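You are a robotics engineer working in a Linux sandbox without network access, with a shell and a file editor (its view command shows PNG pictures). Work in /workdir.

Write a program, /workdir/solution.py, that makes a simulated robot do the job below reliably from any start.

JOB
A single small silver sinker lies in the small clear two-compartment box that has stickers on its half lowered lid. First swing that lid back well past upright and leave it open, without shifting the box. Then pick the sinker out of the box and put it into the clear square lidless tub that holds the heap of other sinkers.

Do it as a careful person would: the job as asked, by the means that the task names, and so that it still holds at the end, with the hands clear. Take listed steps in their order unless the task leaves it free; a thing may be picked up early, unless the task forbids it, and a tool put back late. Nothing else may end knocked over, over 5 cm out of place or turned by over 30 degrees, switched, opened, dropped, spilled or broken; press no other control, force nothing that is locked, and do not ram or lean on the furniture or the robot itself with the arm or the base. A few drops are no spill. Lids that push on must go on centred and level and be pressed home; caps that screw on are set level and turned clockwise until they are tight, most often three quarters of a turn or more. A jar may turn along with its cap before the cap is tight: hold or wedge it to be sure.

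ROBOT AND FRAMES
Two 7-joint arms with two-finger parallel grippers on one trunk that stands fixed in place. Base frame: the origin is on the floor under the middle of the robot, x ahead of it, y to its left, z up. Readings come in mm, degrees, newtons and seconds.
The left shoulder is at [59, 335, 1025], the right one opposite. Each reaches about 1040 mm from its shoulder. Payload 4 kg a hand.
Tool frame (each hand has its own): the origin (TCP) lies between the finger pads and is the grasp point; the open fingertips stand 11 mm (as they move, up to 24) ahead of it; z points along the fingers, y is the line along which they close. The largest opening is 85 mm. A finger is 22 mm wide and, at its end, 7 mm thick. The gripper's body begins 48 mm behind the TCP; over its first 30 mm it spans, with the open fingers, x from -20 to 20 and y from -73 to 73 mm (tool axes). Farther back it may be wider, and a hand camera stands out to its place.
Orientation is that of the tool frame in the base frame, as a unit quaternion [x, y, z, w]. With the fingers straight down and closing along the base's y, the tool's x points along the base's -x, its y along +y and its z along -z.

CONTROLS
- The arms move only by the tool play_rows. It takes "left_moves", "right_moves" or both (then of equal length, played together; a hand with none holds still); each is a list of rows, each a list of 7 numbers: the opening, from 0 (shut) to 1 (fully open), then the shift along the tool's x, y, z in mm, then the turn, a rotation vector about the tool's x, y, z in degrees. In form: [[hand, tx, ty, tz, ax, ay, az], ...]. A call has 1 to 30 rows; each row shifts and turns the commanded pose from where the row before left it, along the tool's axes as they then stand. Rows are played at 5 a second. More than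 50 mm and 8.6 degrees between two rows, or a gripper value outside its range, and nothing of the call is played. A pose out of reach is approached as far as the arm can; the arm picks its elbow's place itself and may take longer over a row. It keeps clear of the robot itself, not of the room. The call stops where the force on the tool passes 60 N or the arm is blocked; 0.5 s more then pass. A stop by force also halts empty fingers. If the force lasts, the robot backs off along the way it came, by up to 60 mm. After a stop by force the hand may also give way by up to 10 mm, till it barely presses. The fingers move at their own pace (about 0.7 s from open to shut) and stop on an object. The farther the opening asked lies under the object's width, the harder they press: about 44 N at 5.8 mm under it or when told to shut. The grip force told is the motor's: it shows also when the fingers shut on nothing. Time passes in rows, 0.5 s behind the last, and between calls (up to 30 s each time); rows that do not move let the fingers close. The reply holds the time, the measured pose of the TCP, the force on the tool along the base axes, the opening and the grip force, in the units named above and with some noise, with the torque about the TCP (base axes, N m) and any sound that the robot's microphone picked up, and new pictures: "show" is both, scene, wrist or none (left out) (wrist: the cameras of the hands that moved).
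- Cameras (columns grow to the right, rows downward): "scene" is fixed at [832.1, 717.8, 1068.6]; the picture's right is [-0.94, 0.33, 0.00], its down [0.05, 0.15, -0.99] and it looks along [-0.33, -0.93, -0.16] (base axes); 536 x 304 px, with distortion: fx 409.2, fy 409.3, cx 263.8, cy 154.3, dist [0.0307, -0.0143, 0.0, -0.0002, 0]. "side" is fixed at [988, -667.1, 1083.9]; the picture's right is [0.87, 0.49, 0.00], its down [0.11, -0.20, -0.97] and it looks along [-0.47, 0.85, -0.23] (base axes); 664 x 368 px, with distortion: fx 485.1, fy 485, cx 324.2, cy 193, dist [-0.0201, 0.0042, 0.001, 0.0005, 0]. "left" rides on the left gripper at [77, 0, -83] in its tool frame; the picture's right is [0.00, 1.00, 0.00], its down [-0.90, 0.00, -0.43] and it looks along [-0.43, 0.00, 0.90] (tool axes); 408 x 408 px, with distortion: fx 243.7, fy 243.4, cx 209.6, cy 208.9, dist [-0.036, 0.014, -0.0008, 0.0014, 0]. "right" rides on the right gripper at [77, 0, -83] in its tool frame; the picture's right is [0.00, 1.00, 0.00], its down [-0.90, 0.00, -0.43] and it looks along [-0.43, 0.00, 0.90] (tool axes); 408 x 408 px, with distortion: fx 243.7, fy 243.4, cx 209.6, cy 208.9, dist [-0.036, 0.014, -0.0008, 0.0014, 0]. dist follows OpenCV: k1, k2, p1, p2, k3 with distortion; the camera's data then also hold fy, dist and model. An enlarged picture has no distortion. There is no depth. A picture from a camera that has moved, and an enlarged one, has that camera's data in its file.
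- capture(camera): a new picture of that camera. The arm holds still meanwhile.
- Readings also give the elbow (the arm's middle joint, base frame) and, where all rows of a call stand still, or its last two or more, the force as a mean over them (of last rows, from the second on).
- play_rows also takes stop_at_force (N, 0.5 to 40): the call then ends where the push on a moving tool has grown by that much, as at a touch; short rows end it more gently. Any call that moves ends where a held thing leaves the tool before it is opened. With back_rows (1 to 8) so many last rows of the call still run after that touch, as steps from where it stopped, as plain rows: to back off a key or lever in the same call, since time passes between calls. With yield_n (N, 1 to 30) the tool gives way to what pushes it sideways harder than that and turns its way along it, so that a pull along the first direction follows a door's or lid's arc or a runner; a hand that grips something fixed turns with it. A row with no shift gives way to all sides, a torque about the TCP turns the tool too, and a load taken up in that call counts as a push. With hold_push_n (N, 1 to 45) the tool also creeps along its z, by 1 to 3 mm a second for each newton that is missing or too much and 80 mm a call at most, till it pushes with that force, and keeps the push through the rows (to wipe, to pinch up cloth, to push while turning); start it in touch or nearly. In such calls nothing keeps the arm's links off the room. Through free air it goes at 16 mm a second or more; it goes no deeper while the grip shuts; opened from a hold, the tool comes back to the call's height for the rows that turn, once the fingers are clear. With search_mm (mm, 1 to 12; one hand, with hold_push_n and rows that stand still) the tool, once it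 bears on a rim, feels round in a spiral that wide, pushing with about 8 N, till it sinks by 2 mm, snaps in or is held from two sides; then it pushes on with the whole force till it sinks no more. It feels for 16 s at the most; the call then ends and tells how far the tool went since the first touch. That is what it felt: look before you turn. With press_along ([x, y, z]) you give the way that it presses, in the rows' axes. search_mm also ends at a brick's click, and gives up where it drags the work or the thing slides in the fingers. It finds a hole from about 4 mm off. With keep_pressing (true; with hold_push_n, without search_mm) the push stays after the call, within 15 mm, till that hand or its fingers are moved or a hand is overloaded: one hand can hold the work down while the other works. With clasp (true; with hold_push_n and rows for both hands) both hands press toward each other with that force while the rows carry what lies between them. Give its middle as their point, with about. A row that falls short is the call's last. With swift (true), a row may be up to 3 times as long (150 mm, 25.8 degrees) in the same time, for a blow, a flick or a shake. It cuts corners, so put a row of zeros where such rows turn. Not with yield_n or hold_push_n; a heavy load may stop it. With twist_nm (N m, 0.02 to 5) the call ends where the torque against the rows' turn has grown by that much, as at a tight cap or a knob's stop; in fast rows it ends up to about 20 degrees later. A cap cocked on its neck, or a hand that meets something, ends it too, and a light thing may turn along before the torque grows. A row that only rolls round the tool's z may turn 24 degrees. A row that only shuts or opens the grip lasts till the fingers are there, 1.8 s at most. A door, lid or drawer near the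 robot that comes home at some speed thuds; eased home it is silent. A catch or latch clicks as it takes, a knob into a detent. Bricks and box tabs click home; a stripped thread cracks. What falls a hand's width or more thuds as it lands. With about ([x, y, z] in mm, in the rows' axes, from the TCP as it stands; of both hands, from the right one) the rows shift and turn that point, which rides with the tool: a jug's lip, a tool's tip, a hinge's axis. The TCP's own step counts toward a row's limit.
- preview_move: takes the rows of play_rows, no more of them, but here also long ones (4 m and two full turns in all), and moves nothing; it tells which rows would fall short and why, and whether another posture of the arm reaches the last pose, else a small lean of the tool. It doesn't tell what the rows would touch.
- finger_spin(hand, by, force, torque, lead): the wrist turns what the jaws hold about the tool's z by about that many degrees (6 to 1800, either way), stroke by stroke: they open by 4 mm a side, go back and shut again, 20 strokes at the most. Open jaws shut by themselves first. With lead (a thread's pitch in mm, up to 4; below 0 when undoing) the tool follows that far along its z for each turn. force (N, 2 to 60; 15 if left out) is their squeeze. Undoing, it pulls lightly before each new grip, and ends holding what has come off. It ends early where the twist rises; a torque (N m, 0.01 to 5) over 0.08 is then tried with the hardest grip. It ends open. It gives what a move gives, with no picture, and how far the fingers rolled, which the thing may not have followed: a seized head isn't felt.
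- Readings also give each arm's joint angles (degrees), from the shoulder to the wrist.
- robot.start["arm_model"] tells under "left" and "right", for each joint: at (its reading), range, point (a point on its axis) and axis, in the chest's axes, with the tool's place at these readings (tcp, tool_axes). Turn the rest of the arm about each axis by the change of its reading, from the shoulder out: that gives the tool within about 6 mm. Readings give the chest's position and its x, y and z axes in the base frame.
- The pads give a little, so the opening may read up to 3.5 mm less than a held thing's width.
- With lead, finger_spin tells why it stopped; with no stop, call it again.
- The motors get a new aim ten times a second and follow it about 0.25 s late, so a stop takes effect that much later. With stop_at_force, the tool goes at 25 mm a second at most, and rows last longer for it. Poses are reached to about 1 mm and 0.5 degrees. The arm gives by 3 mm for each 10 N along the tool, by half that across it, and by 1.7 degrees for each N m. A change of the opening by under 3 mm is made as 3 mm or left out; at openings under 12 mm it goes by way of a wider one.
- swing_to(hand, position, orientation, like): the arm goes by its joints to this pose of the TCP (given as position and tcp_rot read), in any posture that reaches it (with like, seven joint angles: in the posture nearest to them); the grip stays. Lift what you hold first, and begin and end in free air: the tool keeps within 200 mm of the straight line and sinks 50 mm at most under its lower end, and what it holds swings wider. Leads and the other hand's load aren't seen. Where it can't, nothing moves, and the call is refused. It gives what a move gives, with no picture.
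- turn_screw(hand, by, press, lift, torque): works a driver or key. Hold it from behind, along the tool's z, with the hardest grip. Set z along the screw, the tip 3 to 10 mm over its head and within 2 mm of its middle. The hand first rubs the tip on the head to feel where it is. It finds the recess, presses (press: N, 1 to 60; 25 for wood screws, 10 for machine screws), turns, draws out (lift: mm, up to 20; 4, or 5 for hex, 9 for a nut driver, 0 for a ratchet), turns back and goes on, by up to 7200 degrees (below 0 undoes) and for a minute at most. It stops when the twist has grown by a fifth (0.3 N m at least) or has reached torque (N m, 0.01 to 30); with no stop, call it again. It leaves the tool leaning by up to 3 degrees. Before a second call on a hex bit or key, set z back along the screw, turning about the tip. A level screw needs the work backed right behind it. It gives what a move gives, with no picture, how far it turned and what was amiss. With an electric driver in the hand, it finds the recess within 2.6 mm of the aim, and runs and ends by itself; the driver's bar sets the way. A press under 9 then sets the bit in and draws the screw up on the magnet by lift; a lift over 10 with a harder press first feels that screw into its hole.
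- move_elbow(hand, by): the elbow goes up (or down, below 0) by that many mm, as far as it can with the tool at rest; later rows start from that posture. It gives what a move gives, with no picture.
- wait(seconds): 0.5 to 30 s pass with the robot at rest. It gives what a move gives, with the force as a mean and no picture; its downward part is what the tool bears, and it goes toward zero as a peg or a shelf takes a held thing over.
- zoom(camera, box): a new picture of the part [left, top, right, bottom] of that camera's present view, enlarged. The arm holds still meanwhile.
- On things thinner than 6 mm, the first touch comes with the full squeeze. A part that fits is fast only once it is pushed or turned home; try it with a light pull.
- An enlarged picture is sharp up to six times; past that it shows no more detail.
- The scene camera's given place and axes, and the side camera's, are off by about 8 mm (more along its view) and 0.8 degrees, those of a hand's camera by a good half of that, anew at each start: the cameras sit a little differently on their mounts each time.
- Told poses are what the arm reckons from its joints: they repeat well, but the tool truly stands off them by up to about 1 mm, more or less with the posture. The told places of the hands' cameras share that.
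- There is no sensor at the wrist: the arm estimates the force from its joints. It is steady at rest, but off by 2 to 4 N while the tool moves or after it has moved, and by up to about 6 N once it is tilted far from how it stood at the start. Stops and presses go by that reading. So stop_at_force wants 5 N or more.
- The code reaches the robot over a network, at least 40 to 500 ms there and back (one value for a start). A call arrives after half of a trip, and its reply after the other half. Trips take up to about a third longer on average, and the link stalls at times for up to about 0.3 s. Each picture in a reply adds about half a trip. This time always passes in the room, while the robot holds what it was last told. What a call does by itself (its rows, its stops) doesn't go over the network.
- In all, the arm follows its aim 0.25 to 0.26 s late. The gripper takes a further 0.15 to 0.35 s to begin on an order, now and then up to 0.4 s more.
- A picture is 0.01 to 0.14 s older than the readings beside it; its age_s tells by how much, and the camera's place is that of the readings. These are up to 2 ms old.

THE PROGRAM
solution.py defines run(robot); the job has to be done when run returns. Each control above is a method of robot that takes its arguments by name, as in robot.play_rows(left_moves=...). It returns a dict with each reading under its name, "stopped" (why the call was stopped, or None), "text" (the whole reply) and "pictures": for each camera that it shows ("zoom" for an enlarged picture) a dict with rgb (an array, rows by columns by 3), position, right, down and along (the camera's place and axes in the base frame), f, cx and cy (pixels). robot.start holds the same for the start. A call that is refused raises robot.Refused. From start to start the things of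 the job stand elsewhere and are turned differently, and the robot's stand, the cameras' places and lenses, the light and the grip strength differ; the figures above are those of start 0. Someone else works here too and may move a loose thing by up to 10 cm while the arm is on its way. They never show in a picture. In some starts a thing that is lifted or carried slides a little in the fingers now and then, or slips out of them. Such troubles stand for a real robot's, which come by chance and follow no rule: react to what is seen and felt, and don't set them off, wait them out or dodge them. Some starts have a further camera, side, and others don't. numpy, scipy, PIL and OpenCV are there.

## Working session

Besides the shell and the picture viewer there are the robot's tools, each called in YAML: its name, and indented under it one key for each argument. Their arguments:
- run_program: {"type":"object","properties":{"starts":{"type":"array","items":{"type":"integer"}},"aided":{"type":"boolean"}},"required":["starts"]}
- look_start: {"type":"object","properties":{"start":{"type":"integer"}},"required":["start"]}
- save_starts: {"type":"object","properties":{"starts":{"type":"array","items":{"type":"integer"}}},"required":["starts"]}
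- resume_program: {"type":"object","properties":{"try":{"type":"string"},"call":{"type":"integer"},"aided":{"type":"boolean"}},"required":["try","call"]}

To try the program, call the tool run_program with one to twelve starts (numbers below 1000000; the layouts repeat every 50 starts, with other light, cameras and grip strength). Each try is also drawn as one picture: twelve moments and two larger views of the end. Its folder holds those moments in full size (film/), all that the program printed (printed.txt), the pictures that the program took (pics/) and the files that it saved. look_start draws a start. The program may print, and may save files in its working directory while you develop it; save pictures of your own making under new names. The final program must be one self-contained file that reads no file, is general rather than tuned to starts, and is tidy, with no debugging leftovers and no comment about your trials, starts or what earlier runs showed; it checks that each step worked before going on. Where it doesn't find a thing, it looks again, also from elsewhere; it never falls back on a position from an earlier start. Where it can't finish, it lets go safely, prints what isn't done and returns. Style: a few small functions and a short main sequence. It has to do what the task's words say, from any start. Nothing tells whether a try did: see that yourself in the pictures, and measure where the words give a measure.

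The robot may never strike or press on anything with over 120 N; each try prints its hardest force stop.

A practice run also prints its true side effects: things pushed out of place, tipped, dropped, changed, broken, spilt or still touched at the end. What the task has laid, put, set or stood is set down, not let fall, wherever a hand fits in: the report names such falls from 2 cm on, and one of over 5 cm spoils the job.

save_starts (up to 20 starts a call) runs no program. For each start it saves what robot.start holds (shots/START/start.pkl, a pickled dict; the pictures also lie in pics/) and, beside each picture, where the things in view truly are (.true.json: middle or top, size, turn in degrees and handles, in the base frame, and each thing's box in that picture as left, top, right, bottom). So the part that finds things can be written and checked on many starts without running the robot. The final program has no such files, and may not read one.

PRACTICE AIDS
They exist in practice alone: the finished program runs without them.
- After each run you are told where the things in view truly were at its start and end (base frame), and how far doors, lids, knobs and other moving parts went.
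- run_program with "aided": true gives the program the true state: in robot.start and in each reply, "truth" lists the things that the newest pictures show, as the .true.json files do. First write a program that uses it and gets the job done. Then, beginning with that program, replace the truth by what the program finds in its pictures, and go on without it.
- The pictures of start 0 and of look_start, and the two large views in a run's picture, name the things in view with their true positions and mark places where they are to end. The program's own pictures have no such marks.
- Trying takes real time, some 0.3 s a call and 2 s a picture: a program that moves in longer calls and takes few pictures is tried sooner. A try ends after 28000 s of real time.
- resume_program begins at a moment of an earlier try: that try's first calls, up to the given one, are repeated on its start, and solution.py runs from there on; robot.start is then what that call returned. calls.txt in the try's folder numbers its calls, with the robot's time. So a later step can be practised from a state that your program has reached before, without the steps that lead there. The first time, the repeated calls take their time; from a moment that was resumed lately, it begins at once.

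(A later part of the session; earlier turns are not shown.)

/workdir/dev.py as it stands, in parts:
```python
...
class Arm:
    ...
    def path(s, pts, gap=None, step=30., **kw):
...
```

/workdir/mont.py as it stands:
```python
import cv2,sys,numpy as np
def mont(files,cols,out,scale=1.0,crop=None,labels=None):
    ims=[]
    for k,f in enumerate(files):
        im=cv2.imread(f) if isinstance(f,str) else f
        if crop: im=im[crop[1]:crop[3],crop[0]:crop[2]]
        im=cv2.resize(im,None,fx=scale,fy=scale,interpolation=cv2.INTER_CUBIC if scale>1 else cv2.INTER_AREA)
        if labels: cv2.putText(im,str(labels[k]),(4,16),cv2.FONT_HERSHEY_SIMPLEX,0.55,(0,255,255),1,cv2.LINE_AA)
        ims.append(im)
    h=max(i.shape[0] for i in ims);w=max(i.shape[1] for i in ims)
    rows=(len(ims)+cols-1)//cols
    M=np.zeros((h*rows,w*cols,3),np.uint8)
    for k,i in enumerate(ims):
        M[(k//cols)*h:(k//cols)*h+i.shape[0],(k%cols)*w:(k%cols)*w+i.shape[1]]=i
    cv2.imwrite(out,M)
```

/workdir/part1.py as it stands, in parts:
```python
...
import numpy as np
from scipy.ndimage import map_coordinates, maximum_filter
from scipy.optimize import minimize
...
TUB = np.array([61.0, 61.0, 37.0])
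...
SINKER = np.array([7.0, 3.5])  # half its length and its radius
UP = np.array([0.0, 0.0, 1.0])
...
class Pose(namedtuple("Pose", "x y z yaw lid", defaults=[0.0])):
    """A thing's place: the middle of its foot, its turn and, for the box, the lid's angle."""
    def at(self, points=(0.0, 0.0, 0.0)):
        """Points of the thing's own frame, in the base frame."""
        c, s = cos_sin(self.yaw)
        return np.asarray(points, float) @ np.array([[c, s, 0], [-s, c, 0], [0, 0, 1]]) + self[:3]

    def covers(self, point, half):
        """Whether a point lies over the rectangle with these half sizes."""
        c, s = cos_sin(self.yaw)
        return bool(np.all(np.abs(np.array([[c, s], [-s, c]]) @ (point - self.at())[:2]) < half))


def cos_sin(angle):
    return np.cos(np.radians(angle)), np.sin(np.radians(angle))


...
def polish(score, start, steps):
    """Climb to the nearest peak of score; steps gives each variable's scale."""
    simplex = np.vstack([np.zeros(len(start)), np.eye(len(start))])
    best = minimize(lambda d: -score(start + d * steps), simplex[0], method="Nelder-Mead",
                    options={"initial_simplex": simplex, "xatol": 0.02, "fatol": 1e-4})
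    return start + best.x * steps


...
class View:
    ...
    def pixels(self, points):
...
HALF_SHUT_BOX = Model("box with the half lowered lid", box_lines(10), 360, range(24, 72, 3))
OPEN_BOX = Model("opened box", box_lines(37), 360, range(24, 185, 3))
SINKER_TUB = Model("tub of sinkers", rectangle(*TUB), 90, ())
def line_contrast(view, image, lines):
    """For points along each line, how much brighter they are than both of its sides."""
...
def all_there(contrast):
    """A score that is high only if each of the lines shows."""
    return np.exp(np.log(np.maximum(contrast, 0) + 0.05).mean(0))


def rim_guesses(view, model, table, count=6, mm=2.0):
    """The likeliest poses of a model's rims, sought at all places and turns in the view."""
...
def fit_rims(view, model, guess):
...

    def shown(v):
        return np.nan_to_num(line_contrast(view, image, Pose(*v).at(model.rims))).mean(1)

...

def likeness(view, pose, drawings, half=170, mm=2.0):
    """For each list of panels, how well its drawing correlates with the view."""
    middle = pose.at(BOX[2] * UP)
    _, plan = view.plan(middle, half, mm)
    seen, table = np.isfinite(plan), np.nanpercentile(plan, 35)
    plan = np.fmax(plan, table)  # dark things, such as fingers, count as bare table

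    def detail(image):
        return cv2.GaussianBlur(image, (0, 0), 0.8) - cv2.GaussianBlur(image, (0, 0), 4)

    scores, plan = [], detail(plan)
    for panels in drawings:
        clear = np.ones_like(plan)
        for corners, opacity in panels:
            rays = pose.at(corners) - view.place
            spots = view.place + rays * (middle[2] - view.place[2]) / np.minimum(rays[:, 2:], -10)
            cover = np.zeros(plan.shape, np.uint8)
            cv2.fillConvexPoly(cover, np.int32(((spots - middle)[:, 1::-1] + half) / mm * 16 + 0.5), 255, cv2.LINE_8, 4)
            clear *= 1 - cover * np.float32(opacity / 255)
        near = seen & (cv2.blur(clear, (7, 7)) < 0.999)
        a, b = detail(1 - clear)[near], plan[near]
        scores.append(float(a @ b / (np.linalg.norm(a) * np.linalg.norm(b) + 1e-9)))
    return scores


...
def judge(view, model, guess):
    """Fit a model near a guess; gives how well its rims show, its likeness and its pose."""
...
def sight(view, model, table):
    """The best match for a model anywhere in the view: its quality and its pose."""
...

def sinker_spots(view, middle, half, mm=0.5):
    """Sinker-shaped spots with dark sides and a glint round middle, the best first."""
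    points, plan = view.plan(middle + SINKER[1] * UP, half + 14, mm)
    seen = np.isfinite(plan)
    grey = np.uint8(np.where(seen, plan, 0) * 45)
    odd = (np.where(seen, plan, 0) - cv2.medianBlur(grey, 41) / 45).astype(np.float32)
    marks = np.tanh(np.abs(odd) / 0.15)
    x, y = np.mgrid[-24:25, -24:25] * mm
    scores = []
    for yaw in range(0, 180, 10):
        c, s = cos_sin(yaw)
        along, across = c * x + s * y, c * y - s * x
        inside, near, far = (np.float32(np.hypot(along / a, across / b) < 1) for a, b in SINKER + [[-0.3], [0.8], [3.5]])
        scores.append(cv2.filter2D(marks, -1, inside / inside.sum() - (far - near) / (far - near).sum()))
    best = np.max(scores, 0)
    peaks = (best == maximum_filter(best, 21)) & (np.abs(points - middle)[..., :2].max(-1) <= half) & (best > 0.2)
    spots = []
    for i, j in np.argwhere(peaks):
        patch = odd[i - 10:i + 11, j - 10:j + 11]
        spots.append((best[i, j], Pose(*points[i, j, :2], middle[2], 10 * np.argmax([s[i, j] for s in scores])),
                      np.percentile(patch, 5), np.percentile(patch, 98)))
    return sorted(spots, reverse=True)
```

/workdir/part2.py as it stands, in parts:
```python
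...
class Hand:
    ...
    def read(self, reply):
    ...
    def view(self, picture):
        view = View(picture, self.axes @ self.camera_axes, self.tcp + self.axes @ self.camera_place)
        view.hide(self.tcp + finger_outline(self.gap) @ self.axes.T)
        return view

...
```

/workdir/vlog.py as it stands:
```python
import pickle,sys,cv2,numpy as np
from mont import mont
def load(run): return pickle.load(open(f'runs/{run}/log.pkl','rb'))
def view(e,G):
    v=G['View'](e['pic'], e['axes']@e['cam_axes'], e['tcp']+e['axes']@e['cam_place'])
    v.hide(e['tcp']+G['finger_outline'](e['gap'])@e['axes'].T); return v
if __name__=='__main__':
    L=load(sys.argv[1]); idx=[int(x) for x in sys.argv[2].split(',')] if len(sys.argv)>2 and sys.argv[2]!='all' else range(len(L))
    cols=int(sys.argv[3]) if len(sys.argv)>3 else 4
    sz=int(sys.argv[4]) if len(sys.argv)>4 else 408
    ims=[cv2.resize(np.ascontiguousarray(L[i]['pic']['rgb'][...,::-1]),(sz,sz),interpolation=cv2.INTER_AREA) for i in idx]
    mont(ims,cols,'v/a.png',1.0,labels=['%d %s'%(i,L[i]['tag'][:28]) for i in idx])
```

```bash
cd /workdir && python - <<'EOF'
import sys; sys.path.insert(0,'.')
from vlog import *
ims=[];lab=[]
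for run,idx in (('008_start8',[2,4,9,11,13,17,19,20]),('008_start2',[9,14,15,16])):
    L=load(run)
    for i in idx: ims.append(np.ascontiguousarray(L[i]['pic']['rgb'][...,::-1])); lab.append(run[4:]+' #%d'%i)
mont(ims,4,'v/a.png',labels=lab)
EOF
```

```text
(no output)
```

View /workdir/v/a.png

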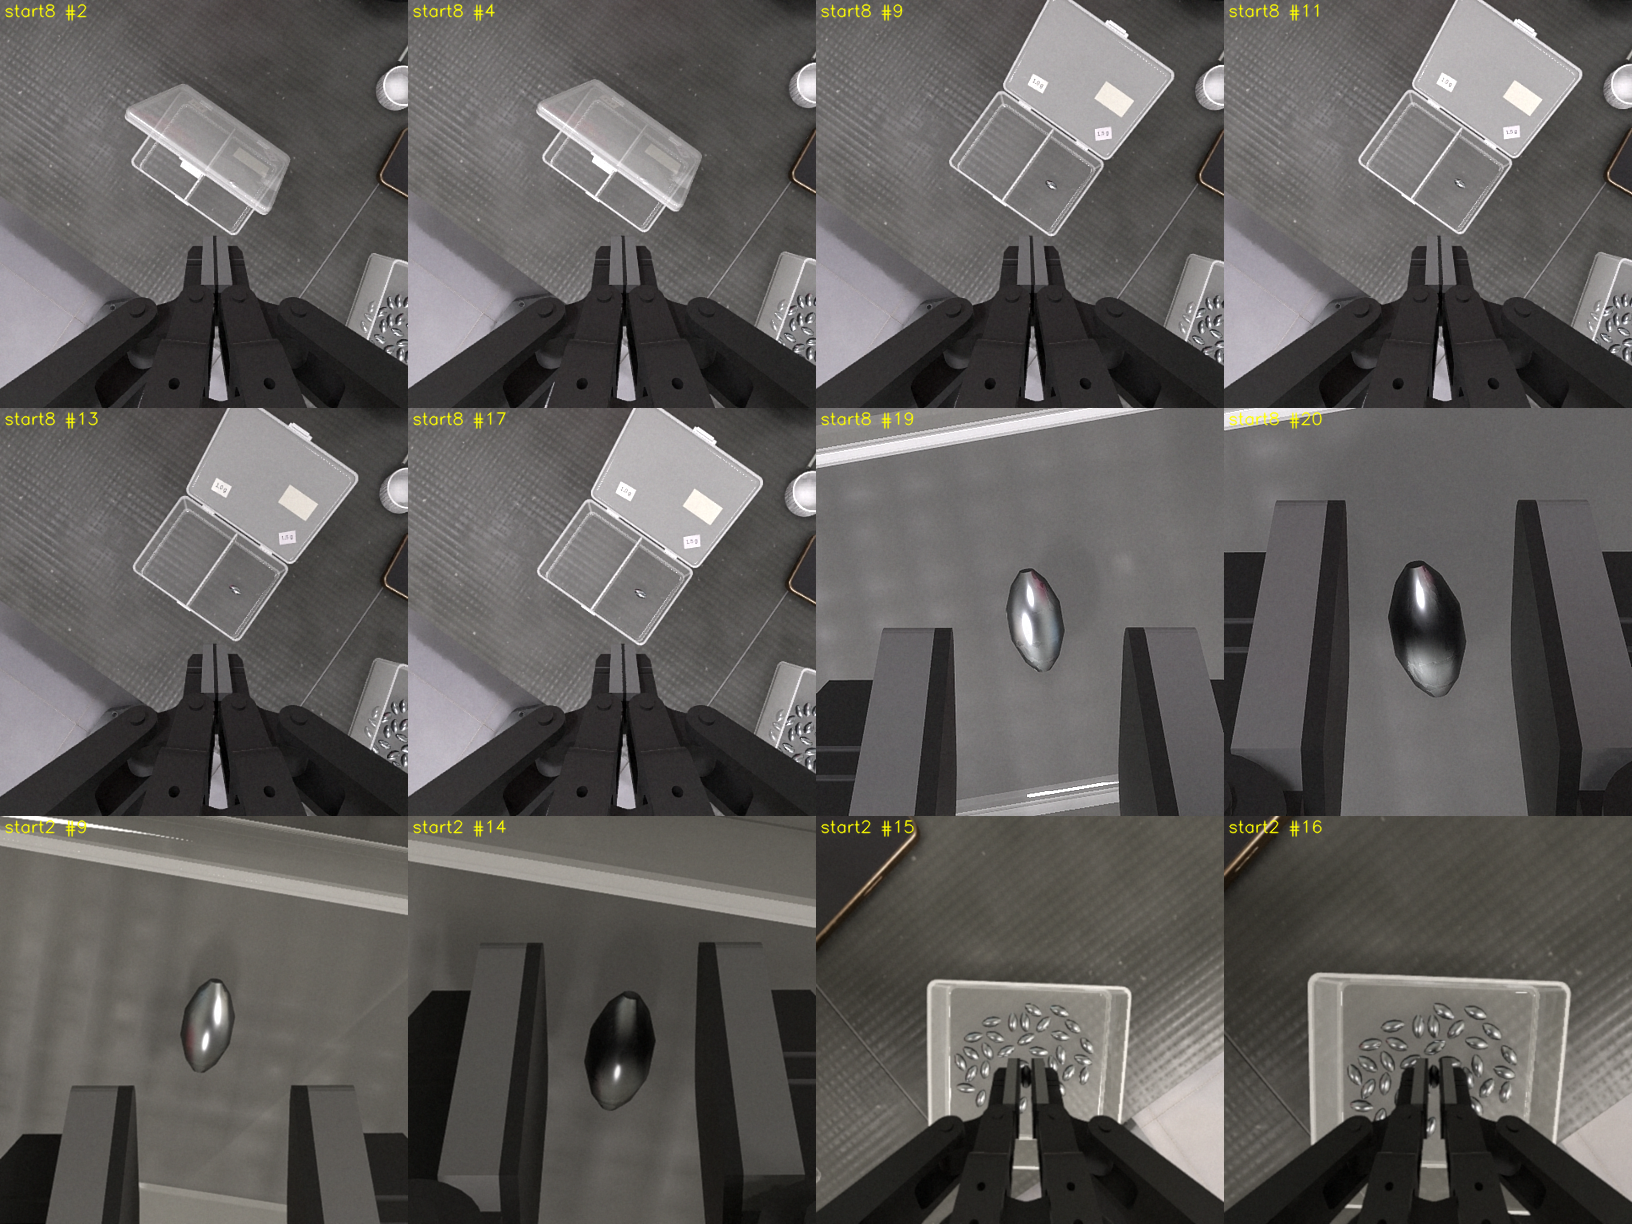

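```bash
cd /workdir && cat > t_dbg.py <<'EOF'
import sys,numpy as np
exec(open('part1.py').read()); exec(open('part2.py').read())
from vlog import *
np.set_printoptions(suppress=True,precision=2,linewidth=200)
L=load('008_start8')
for i,m in ((2,HALF_SHUT_BOX),(9,OPEN_BOX),(11,OPEN_BOX),(16,OPEN_BOX)):
    e=L[i]; v=view(e,globals()); print(i)
    for g in rim_guesses(v,m,760):
        r,l,p=judge(v,m,g); print('   ',np.array(g),'->',round(r,2),round(l,2),np.array(p))
    r,l,p=judge(v,m,Pose(698,119,760,0)); print('  true',r,l,np.array(p))
EOF
python t_dbg.py; nproc
```

```text
2
    [698.87 122.05 760.     0.     0.  ] -> 0.17 0.47 [698.02 124.73 760.5   -0.77  45.  ]
    [690.87 216.05 760.    90.     0.  ] -> 0.31 0.17 [692.3  215.26 761.6   89.54  30.  ]
    [672.87 256.05 760.   270.     0.  ] -> 0.31 0.07 [670.36 255.18 760.81 269.18  66.  ]
    [666.87 232.05 760.   180.     0.  ] -> 0.28 0.08 [665.27 231.82 765.8  180.42  42.  ]
    [682.38 121.3  760.     6.     0.  ] -> 0.29 0.21 [683.62 119.8  760.36   4.67  54.  ]
    [644.69 178.86 760.   174.     0.  ] -> 0.25 0.27 [646.16 181.06 762.96 174.39  45.  ]
  true 0.6767036 0.7405321002006531 [697.82 119.19 760.2    0.28  45.  ]
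9
    [698.88 121.09 760.     0.     0.  ] -> 0.19 0.32 [697.69 124.23 760.41  -0.32 165.  ]
    [686.88 115.09 760.   180.     0.  ] -> 0.4 0.22 [684.84 114.27 769.55 179.96 114.  ]
    [692.88 225.09 760.    90.     0.  ] -> 0.39 0.26 [693.72 224.29 759.55  90.83 168.  ]
    [656.88 137.09 760.   270.     0.  ] -> 0.39 0.4 [655.01 136.35 762.58 269.35  99.  ]
    [688.81 177.03 760.   177.     0.  ] -> 0.47 0.29 [687.36 178.06 762.3  179.64 183.  ]
    [646.27 225.1  760.    93.     0.  ] -> 0.26 0.17 [647.8  225.07 760.99  89.51 141.  ]
  true 0.9581466 0.7419164776802063 [697.07 118.26 759.74   0.09 162.  ]
11
    [699.52 121.35 760.     0.     0.  ] -> 0.2 0.36 [697.45 124.5  760.73  -0.64 165.  ]
    [687.52 175.35 760.   180.     0.  ] -> 0.5 0.28 [687.42 178.41 762.77 179.82 183.  ]
    [693.52 227.35 760.    90.     0.  ] -> 0.2 -0.1 [693.3  231.39 761.46  89.    51.  ]
    [669.52 135.35 760.   270.     0.  ] -> 0.27 0.29 [668.92 136.8  761.66 269.11  99.  ]
    [687.87  55.36 760.   183.     0.  ] -> 0.34 0.35 [688.1   54.95 761.41 180.71 120.  ]
    [645.01 223.35 760.    93.     0.  ] -> 0.26 0.18 [647.87 225.27 761.52  89.48 141.  ]
  true 0.9558779 0.7478205561637878 [697.42 118.64 760.     0.2  162.  ]
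16
    [700.27 119.84 760.     0.     0.  ] -> 0.45 0.53 [702.64 118.86 757.99   0.08 165.  ]
    [688.27 115.84 760.   180.     0.  ] -> 0.41 0.27 [687.69 118.95 759.88 179.36 165.  ]
    [692.27 225.84 760.    90.     0.  ] -> 0.39 0.25 [693.25 224.59 761.78  89.33 141.  ]
    [656.27 137.84 760.   270.     0.  ] -> 0.38 0.45 [654.96 136.69 762.63 269.48  99.  ]
    [645.66 223.95 760.    93.     0.  ] -> 0.27 0.17 [647.87 225.28 761.4   89.55 141.  ]
    [686.21 175.78 760.   177.     0.  ] -> 0.49 0.29 [687.54 178.69 762.08 180.02 165.  ]
  true 0.967936 0.7464893460273743 [697.8  118.58 759.86   0.17 162.  ]
2
```

```bash
cd /workdir && python - <<'EOF'
p=open('part1.py').read()
old=p[p.index("    def shown(v):\n"):p.index("def likeness(")]
new='''    def shown(*poses):
        lines = np.concatenate([Pose(*pose).at(model.rims) for pose in poses])
        return np.nan_to_num(line_contrast(view, image, lines)).mean(1).reshape(len(poses), -1)

    nearby = guess[:4] + np.mgrid[-4.5:5:1.5, -4.5:5:1.5, 0:1, -2:3:2].reshape(4, -1).T
    best = polish(lambda v: shown(v).mean() - ((v[2] - guess.z) / 40) ** 2, nearby[shown(*nearby).mean(1).argmax()], 1.0)
    return all_there(shown(best)[0]), Pose(*best)


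'''
p=p.replace(old,new)
open('part1.py','w').write(p)
EOF
cat > t_sight.py <<'EOF'
import sys,glob,os,numpy as np
exec(open('part1.py').read()); exec(open('part2.py').read())
from vlog import *
from multiprocessing import Pool
cv2.setNumThreads(1)
np.set_printoptions(suppress=True,precision=1,linewidth=200)
def truth(L,i,m):
    T=L[i]['truth']
    if m is SINKER_TUB:
        if 'tub' in T: return Pose(*T['tub']['centre'][:2],760,T['tub']['yaw'])
    elif 'box' in T: return Pose(*T['box']['centre'][:2],760,T['box']['yaw']+90,T['lid']['now'] if 'lid' in T else 0)
    elif 'lid' in T:
        a=T['lid']['now']; c=T['lid']['centre']; return Pose(c[0]-(18 if a<90 else 91),c[1],760,0,a)
def one(run):
    L=load(run); out=[]; opened=False
    for i,e in enumerate(L):
        t=e['tag']
        if 'swing' in t: opened=True
        if 'survey' in t: e['cam_place']=[x for x in L if x['side']==e['side']][-1]['cam_place']
        B=OPEN_BOX if opened else HALF_SHUT_BOX
        if t.startswith(('survey','find')):
            v=view(e,globals())
            for m in (B,SINKER_TUB):
                q,p=sight(v,m,760); T=truth(L,i,m)
                if T is None: out.append((run,i,t[:14],m.name[:6],'absent',q,None)); continue
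                u,w=v.pixels(T.at([(a,b,30) for a in (-50,50) for b in (-60,60)])); inview=(u.min()>0)&(u.max()<408)&(w.min()>0)&(w.max()<280)
                d=np.array(p)-np.array(T); d[3]=(d[3]+m.turn/2)%m.turn-m.turn/2
                ok=np.hypot(*d[:2])<8 and abs(d[3])<5
                out.append((run,i,t[:14],m.name[:6],('ok' if ok else 'wrong')+('' if inview else '-part'),q,d))
    return out
if __name__=='__main__':
    runs=[os.path.basename(r) for a in sys.argv[1:] for r in sorted(glob.glob('runs/'+a))]
    R=sum(Pool(2).map(one,runs),[])
    for name in ('box wi','opened','tub of'):
      for k in ('ok','ok-part','wrong','wrong-part','absent'):
        r=[x for x in R if x[3]==name and x[4]==k]
        if not r: continue
        q=np.array([x[5] for x in r]); print(name,k,len(r),'q min %.2f p10 %.2f med %.2f max %.2f'%(q.min(),np.percentile(q,10),np.median(q),q.max()), ('err rms %s max %s'%(np.sqrt(np.mean([x[6]**2 for x in r],0)),np.abs([x[6] for x in r]).max(0)) if k[:2]=='ok' else ''))
    for x in R:
        if x[4]=='wrong' or (x[4]=='ok' and x[5]<0.42) or (x[4][:2]!='ok' and x[5]>0.28): print(x[:5],round(x[5],2),x[6])
EOF
time python t_sight.py '00[78]*'
```

```text
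box wi ok 28 q min 0.49 p10 0.50 med 0.59 max 0.75 err rms [1.6 1.7 1.1 0.4 0.1] max [4.3 5.2 2.3 1.1 0.1]
box wi ok-part 4 q min 0.27 p10 0.28 med 0.29 max 0.32 err rms [2.2 1.5 2.6 0.8 0.1] max [2.7 2.1 3.6 1.6 0.1]
opened ok 21 q min 0.65 p10 0.66 med 0.71 max 0.77 err rms [1.6 0.6 0.9 0.2 5.5] max [ 3.3  1.5  1.7  0.3 11.3]
opened ok-part 2 q min 0.29 p10 0.31 med 0.40 max 0.50 err rms [ 1.   1.2  3.3  0.4 76.4] max [  1.3   1.5   4.2   0.5 107.6]
opened wrong-part 18 q min 0.21 p10 0.22 med 0.24 max 0.27 
tub of ok 30 q min 0.47 p10 0.54 med 0.60 max 0.69 err rms [1.6 0.8 1.8 0.3 0. ] max [4.4 2.4 3.7 0.6 0. ]
tub of ok-part 11 q min 0.16 p10 0.17 med 0.26 max 0.44 err rms [2.7 1.3 1.8 0.6 0. ] max [5.3 2.8 3.4 1.1 0. ]
tub of wrong-part 32 q min 0.00 p10 0.09 med 0.14 max 0.22 
real	1m9.116s
user	1m52.427s
sys	0m3.980s
```

```bash
cd /workdir && cat > t_sk.py <<'EOF'
import sys,glob,os,numpy as np
exec(open('part1.py').read()); exec(open('part2.py').read())
from vlog import *
ims=[]
for r in sorted(glob.glob('runs/00[78]*')):
    L=load(os.path.basename(r)); k=0
    es=[e for e in L if e['tag'].startswith('sinker_near')]
    for e in [[e for e in es if 'move_sinker' in e['tag']][-1]]+es[-2:]:
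        v=view(e,globals()); c=np.array(e['truth']['sinker']['centre'],float); c[2]=766.5
        _,plan=v.plan(c,16,0.5); plan=plan-np.nanmedian(plan)
        ims.append(cv2.cvtColor(np.uint8(np.clip(np.nan_to_num(plan,nan=-9)*160+128,0,255)),cv2.COLOR_GRAY2BGR))
ims=[ims[3*i+j] for j in range(3) for i in range(len(ims)//3)]
mont(ims,len(ims)//3,'v/a.png',2.4)
EOF
python t_sk.py
```

```text
(no output)
```

View /workdir/v/a.png

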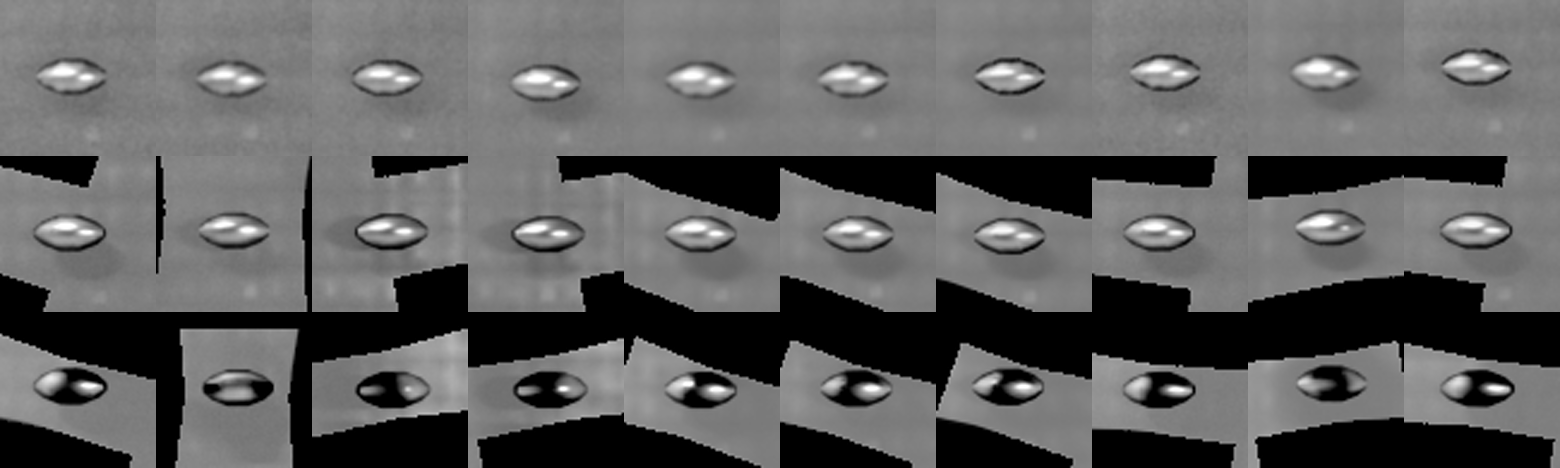

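```bash
cd /workdir && python - <<'EOF'
p=open('part1.py').read()
old=p[p.index("def sinker_spots("):]
new='''def sinker_spots(view, middle, half, mm=0.5):
    """Shiny ovals with a dark outline within half mm of a point on a surface, the best first."""
    points, plan = view.plan(middle + SINKER[1] * UP, half + 12, mm)
    seen = np.isfinite(plan)
    if not seen.any():
        return []
    ground = cv2.medianBlur(np.uint8(np.where(seen, plan, np.nanmedian(plan)) * 45), 41) / 45
    odd = np.float32(np.where(seen, plan - ground, 0))
    marks, dark = np.tanh((odd / 0.2) ** 2), np.tanh(maximum_filter(np.maximum(-odd, 0), 2) / 0.15)
    x, y = np.mgrid[-20:21, -20:21] * mm

    def mean_in_band(image, yaw, inner, outer):
        c, s = cos_sin(yaw)
        small, large = (np.hypot((c * x + s * y) / a, (c * y - s * x) / b) < 1 for a, b in SINKER + [[inner], [outer]])
        band = np.float32(large & ~small)
        return np.maximum(cv2.filter2D(image, -1, band / band.sum()), 0)

    yaws = np.arange(0, 180, 10)
    scores = np.array([np.sqrt(mean_in_band(marks, yaw, -3.4, -0.5) * mean_in_band(dark, yaw, -0.7, 0.0))
                       - mean_in_band(np.maximum(marks, dark), yaw, 1.0, 2.5) for yaw in yaws])
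    best = scores.max(0)
    peaks = (best == maximum_filter(best, 21)) & (np.abs(points - middle)[..., :2].max(-1) <= half) & (best > 0.1)
    return sorted(((best[i, j], Pose(*points[i, j, :2], middle[2], yaws[scores[:, i, j].argmax()]))
                   for i, j in np.argwhere(peaks)), reverse=True)
'''
p=p.replace(old,new)
open('part1.py','w').write(p)
EOF
cat > t_sk2.py <<'EOF'
import sys,glob,os,numpy as np
exec(open('part1.py').read()); exec(open('part2.py').read())
from vlog import *
np.set_printoptions(suppress=True,precision=2,linewidth=200)
R={}
for r in [r for a in sys.argv[1:] for r in sorted(glob.glob('runs/'+a))]:
    L=load(os.path.basename(r))
    for i,e in enumerate(L):
        if not e['args']: continue
        v=view(e,globals()); mid,half=e['args']; T=e['truth'].get('sinker')
        sp=sinker_spots(v,np.array(mid),half-10)
        c=np.array(T['centre'],float) if T else np.zeros(3)
        tub=e['truth'].get('tub'); tub=tub and Pose(*tub['centre'],tub['yaw'])
        t=[s for s in sp if np.hypot(*(s[1].at()-c)[:2])<5]; f=[s for s in sp if np.hypot(*(s[1].at()-c)[:2])>=5 and not (tub and tub.covers(s[1].at(),TUB[:2]))]
        inside=T and np.abs(c-mid)[:2].max()<half-12
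        R.setdefault(int(half),[]).append((r[5:],i,t[0][0] if t else (0 if inside else np.nan),f[0][0] if f else 0,*((t[0][1].at()-c)[:2] if t else (np.nan,np.nan)),((t[0][1].yaw-T['yaw']+90)%180-90 if t else np.nan), f[0][1] if f else None))
for k,r in R.items():
    a=np.array([x[2:7] for x in r],float); print(k,len(r),'true min %.2f med %.2f'%(np.nanmin(a[:,0]),np.nanmedian(a[:,0])),'false max %.2f'%a[:,1].max(),'err mean',np.nanmean(a[:,2:],0),'max',np.nanmax(np.abs(a[:,2:]),0))
    for x in r:
        if x[2]<0.35 or x[3]>0.25: print('   ',x[:2],np.array(x[2:7]),x[7] and np.array(x[7][:2]))
EOF
python t_sk2.py '00[78]*'
```

```text
78 12 true min 0.49 med 0.55 false max 0.43 err mean [ 0.02 -0.36  0.  ] max [2.12 1.36 0.  ]
    ('007_start34', 8) [ 0.49  0.36  0.47 -0.33  0.  ] [751.97  88.67]
    ('007_start34', 12) [ 0.51  0.31  0.48 -0.42  0.  ] [745.98  75.58]
    ('008_start0', 8) [ 0.55  0.33  0.05 -0.16  0.  ] [703.05  12.84]
    ('008_start3', 8) [ 0.54  0.43  0.65 -0.15  0.  ] [753.15 -48.65]
    ('008_start4', 8) [ 0.58  0.37  0.46 -0.81  0.  ] [751.46  18.19]
    ('008_start5', 9) [ 0.62  0.39  0.09 -0.39  0.  ] [751.09  50.61]
    ('008_start6', 8) [ 0.58  0.26 -0.61 -0.54  0.  ] [699.39  11.46]
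    ('008_start7', 8) [ 0.49  0.33 -1.06  0.05  0.  ] [747.94 123.55]
    ('008_start8', 18) [ 0.6   0.29 -2.12 -0.75  0.  ] [648.88  81.75]
28 12 true min 0.46 med 0.55 false max 0.19 err mean [-0.02 -0.36  0.  ] max [1.06 2.04 0.  ]
21 10 true min 0.58 med 0.74 false max 0.00 err mean [-0.08 -0.03  0.  ] max [1.06 2.04 0.  ]
```

```bash
cd /workdir && python - <<'EOF'
import sys; sys.path.insert(0,'.')
exec(open('part1.py').read()); exec(open('part2.py').read())
from vlog import *
ims=[]
for run,i in (('008_start3',8),('008_start4',8),('008_start7',8),('007_start34',8)):
    e=load(run)[i]; v=view(e,globals()); mid,half=e['args']
    im=np.ascontiguousarray(e['pic']['rgb'][...,::-1]).copy(); im[np.isnan(v.hidden),2]+=40
    for s,p in sinker_spots(v,np.array(mid),half-10)[:4]:
        u,w=v.pixels(p.at(3.5*UP)); cv2.circle(im,(int(u),int(w)),20,(0,255,0)); cv2.putText(im,'%.2f'%s,(int(u)+20,int(w)),0,0.5,(0,255,255))
    ims.append(im)
mont(ims,4,'v/a.png')
EOF
```

```text
(no output)
```

View /workdir/v/a.png

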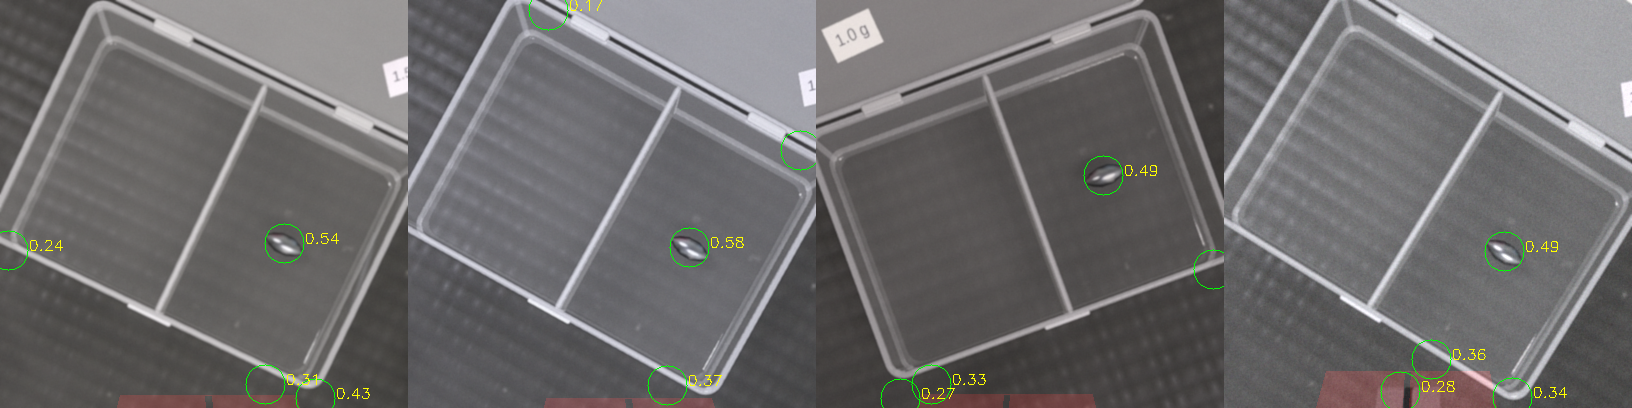

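```bash
cd /workdir && python - <<'EOF'
p=open('part1.py').read()
old=p[p.index("def sinker_spots("):]
new='''def oval_band(yaw, inner, outer, mm):
    """A filter for the mean between two ovals, each that much larger than the sinker."""
    (x, y), (c, s) = np.mgrid[-20:21, -20:21] * mm, cos_sin(yaw)
    small, large = (np.hypot((c * x + s * y) / a, (c * y - s * x) / b) < 1 for a, b in SINKER + [[inner], [outer]])
    return np.float32((large & ~small) / np.sum(large & ~small))


def sinker_spots(view, middle, half, mm=0.5):
    """Shiny ovals with a dark outline within half mm of a point on a surface, the best first."""
    points, plan = view.plan(middle + SINKER[1] * UP, half + 12, mm)
    seen = np.isfinite(plan)
    plan = np.nan_to_num(plan[tuple(distance_transform_edt(~seen, return_distances=False, return_indices=True))])
    odd = np.float32(plan - cv2.medianBlur(np.uint8(plan * 45), 41) / 45)
    marks, dark = np.tanh((odd / 0.2) ** 2), np.tanh(maximum_filter(np.maximum(-odd, 0), 2) / 0.15)
    yaws, scores = np.arange(0, 180, 10), []
    for yaw in yaws:
        body, outline, round_it = (np.abs(cv2.filter2D(image, -1, oval_band(yaw, *band, mm))) for image, band in (
            (marks * seen, (-3.4, -0.5)), (dark * seen, (-0.7, 0.0)), (np.maximum(marks, dark), (1.0, 2.5))))
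        scores.append(np.sqrt(body * outline) - round_it)
    best, yaw = np.max(scores, 0), yaws[np.argmax(scores, 0)]
    peaks = (best == maximum_filter(best, 21)) & (np.abs(points - middle)[..., :2].max(-1) <= half) & (best > 0.1)
    return sorted(((best[i, j], Pose(*points[i, j, :2], middle[2], yaw[i, j])) for i, j in np.argwhere(peaks)), reverse=True)
'''
p=p.replace(old,new).replace("import map_coordinates,","import distance_transform_edt, map_coordinates,")
open('part1.py','w').write(p)
EOF
python t_sk2.py '00[78]*'
```

```text
78 12 true min 0.49 med 0.55 false max 0.18 err mean [ 0.02 -0.36  0.  ] max [2.12 1.36 0.  ]
28 12 true min 0.46 med 0.56 false max 0.00 err mean [-0.02 -0.36  0.  ] max [1.06 2.04 0.  ]
21 10 true min 0.70 med 0.79 false max 0.00 err mean [-0.18 -0.23  0.  ] max [1.06 2.54 0.  ]
```

```bash
cd /workdir && sed -i 's/if x\[2\]<0.35 or x\[3\]>0.25:/if x[2]<0.35 or x[3]>0.25 or (k<30 and np.hypot(x[4],x[5])>1.6):/' t_sk2.py && python t_sk2.py '00[78]*'; grep -h true_mount runs/00[78]*/printed.txt | paste - - ; for r in runs/008*; do echo $r $(grep -E 'plan_grasp|grip to 0.0 gap [1-9]|feel_down' $r/printed.txt | sed 's/edge.*//; s/ \+/ /g'); done
```

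```text
78 12 true min 0.49 med 0.55 false max 0.18 err mean [ 0.02 -0.36  0.  ] max [2.12 1.36 0.  ]
28 12 true min 0.46 med 0.56 false max 0.00 err mean [-0.02 -0.36  0.  ] max [1.06 2.04 0.  ]
    ('008_start6', 9) [ 0.6   0.   -0.11 -2.04  0.  ] None
21 10 true min 0.70 med 0.79 false max 0.00 err mean [-0.18 -0.23  0.  ] max [1.06 2.54 0.  ]
    ('008_start6', 10) [ 0.82  0.    0.39 -2.54  0.  ] None
    ('008_start7', 10) [ 0.82  0.   -1.06  1.55  0.  ] None
      true_mount ([ 77.8  -0.3 -87.2], 0.79)	      true_mount ([ 77.6  -5.1 -83.5], 0.73)
      true_mount ([ 81.6   0.8 -85.4], 0.76)	      true_mount ([ 74.9   3.2 -90.7], 0.69)
      true_mount ([ 75.3  -1.1 -79.7], 0.77)	      true_mount ([ 79.1   1.  -81.9], 0.81)
      true_mount ([ 83.3  -0.1 -90.7], 0.75)	      true_mount ([ 75.6  -6.7 -83. ], 0.73)
      true_mount ([ 75.7  -2.1 -79.6], 0.72)	      true_mount ([ 72.6  -1.6 -79. ], 0.68)
      true_mount ([ 73.3   3.7 -75.2], 0.81)	      true_mount ([ 77.9  -4.3 -87.5], 0.68)
      true_mount ([ 72.8  -0.8 -87.7], 0.78)	      true_mount ([ 72.9  -5.1 -89.7], 0.80)
      true_mount ([ 76.1  -2.9 -83.9], 0.82)	      true_mount ([ 79.9  -4.6 -77. ], 0.78)
      true_mount ([ 75.2   2.5 -83.1], 0.74)	      true_mount ([ 82.7   2.4 -85.8], 0.75)
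      true_mount ([ 79.4   1.5 -93.1], 0.77)	      true_mount ([ 73.1  -2.5 -81.4], 0.79)
runs/008_start0 feel_down True expected 790.9 at [706.5 104.9 789.7] plan_grasp Grasp(-80,13,17.3,[ 1.1 -6.5 2.5]) feel_down True expected 764.7 at [748.7 40.4 763. ] grip to 0.0 gap 7.5
runs/008_start2 feel_down True expected 791.9 at [707.1 154.5 789.3] plan_grasp Grasp(-80,8,17.3,[ 0.7 -3.8 1.5]) plan_grasp Grasp(-80,8,17.3,[ 0.7 -3.8 1.5]) feel_down True expected 765.0 at [749. 94.5 763.2] grip to 0.0 gap 7.2
runs/008_start3 feel_down True expected 790.7 at [757.2 -15.3 790.1] plan_grasp Grasp(70,25,18.1,[5.2 6.9 4.6]) feel_down True expected 764.5 at [801.8 -16.1 763.6] grip to 0.0 gap 7.2
runs/008_start4 feel_down True expected 790.5 at [756.7 33.2 789.5] plan_grasp Grasp(70,29,18.1,[2.8 7.6 5.3]) feel_down True expected 763.7 at [801. 34.3 762.8] grip to 0.0 gap 8.4
runs/008_start5 feel_down True expected 791.5 at [756.2 33.5 789.2] plan_grasp Grasp(70,29,18.1,[2.8 7.6 5.3]) feel_down True expected 763.8 at [800.4 33.5 762.5] grip to 0.0 gap 7.8
runs/008_start6 feel_down True expected 790.9 at [706. 32.2 789.2] plan_grasp Grasp(80,21,17.3,[1.4 7.9 3.9]) feel_down True expected 763.5 at [751.2 32.3 762.5] grip to 0.0 gap 7.2
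runs/008_start7 feel_down True expected 789.6 at [754.2 104.9 788.5] plan_grasp Grasp(-80,32,17.0,[ 1.4 -7.7 5.8]) feel_down True expected 762.7 at [799.7 40.2 761.9] grip to 0.0 gap 7.3
runs/008_start8 feel_down True expected 790.0 at [655.8 83. 789.5] plan_grasp Grasp(80,13,17.3,[1.1 6.5 2.5]) feel_down True expected 763.0 at [698.5 82. 762.4] grip to 0.0 gap 7.0
```

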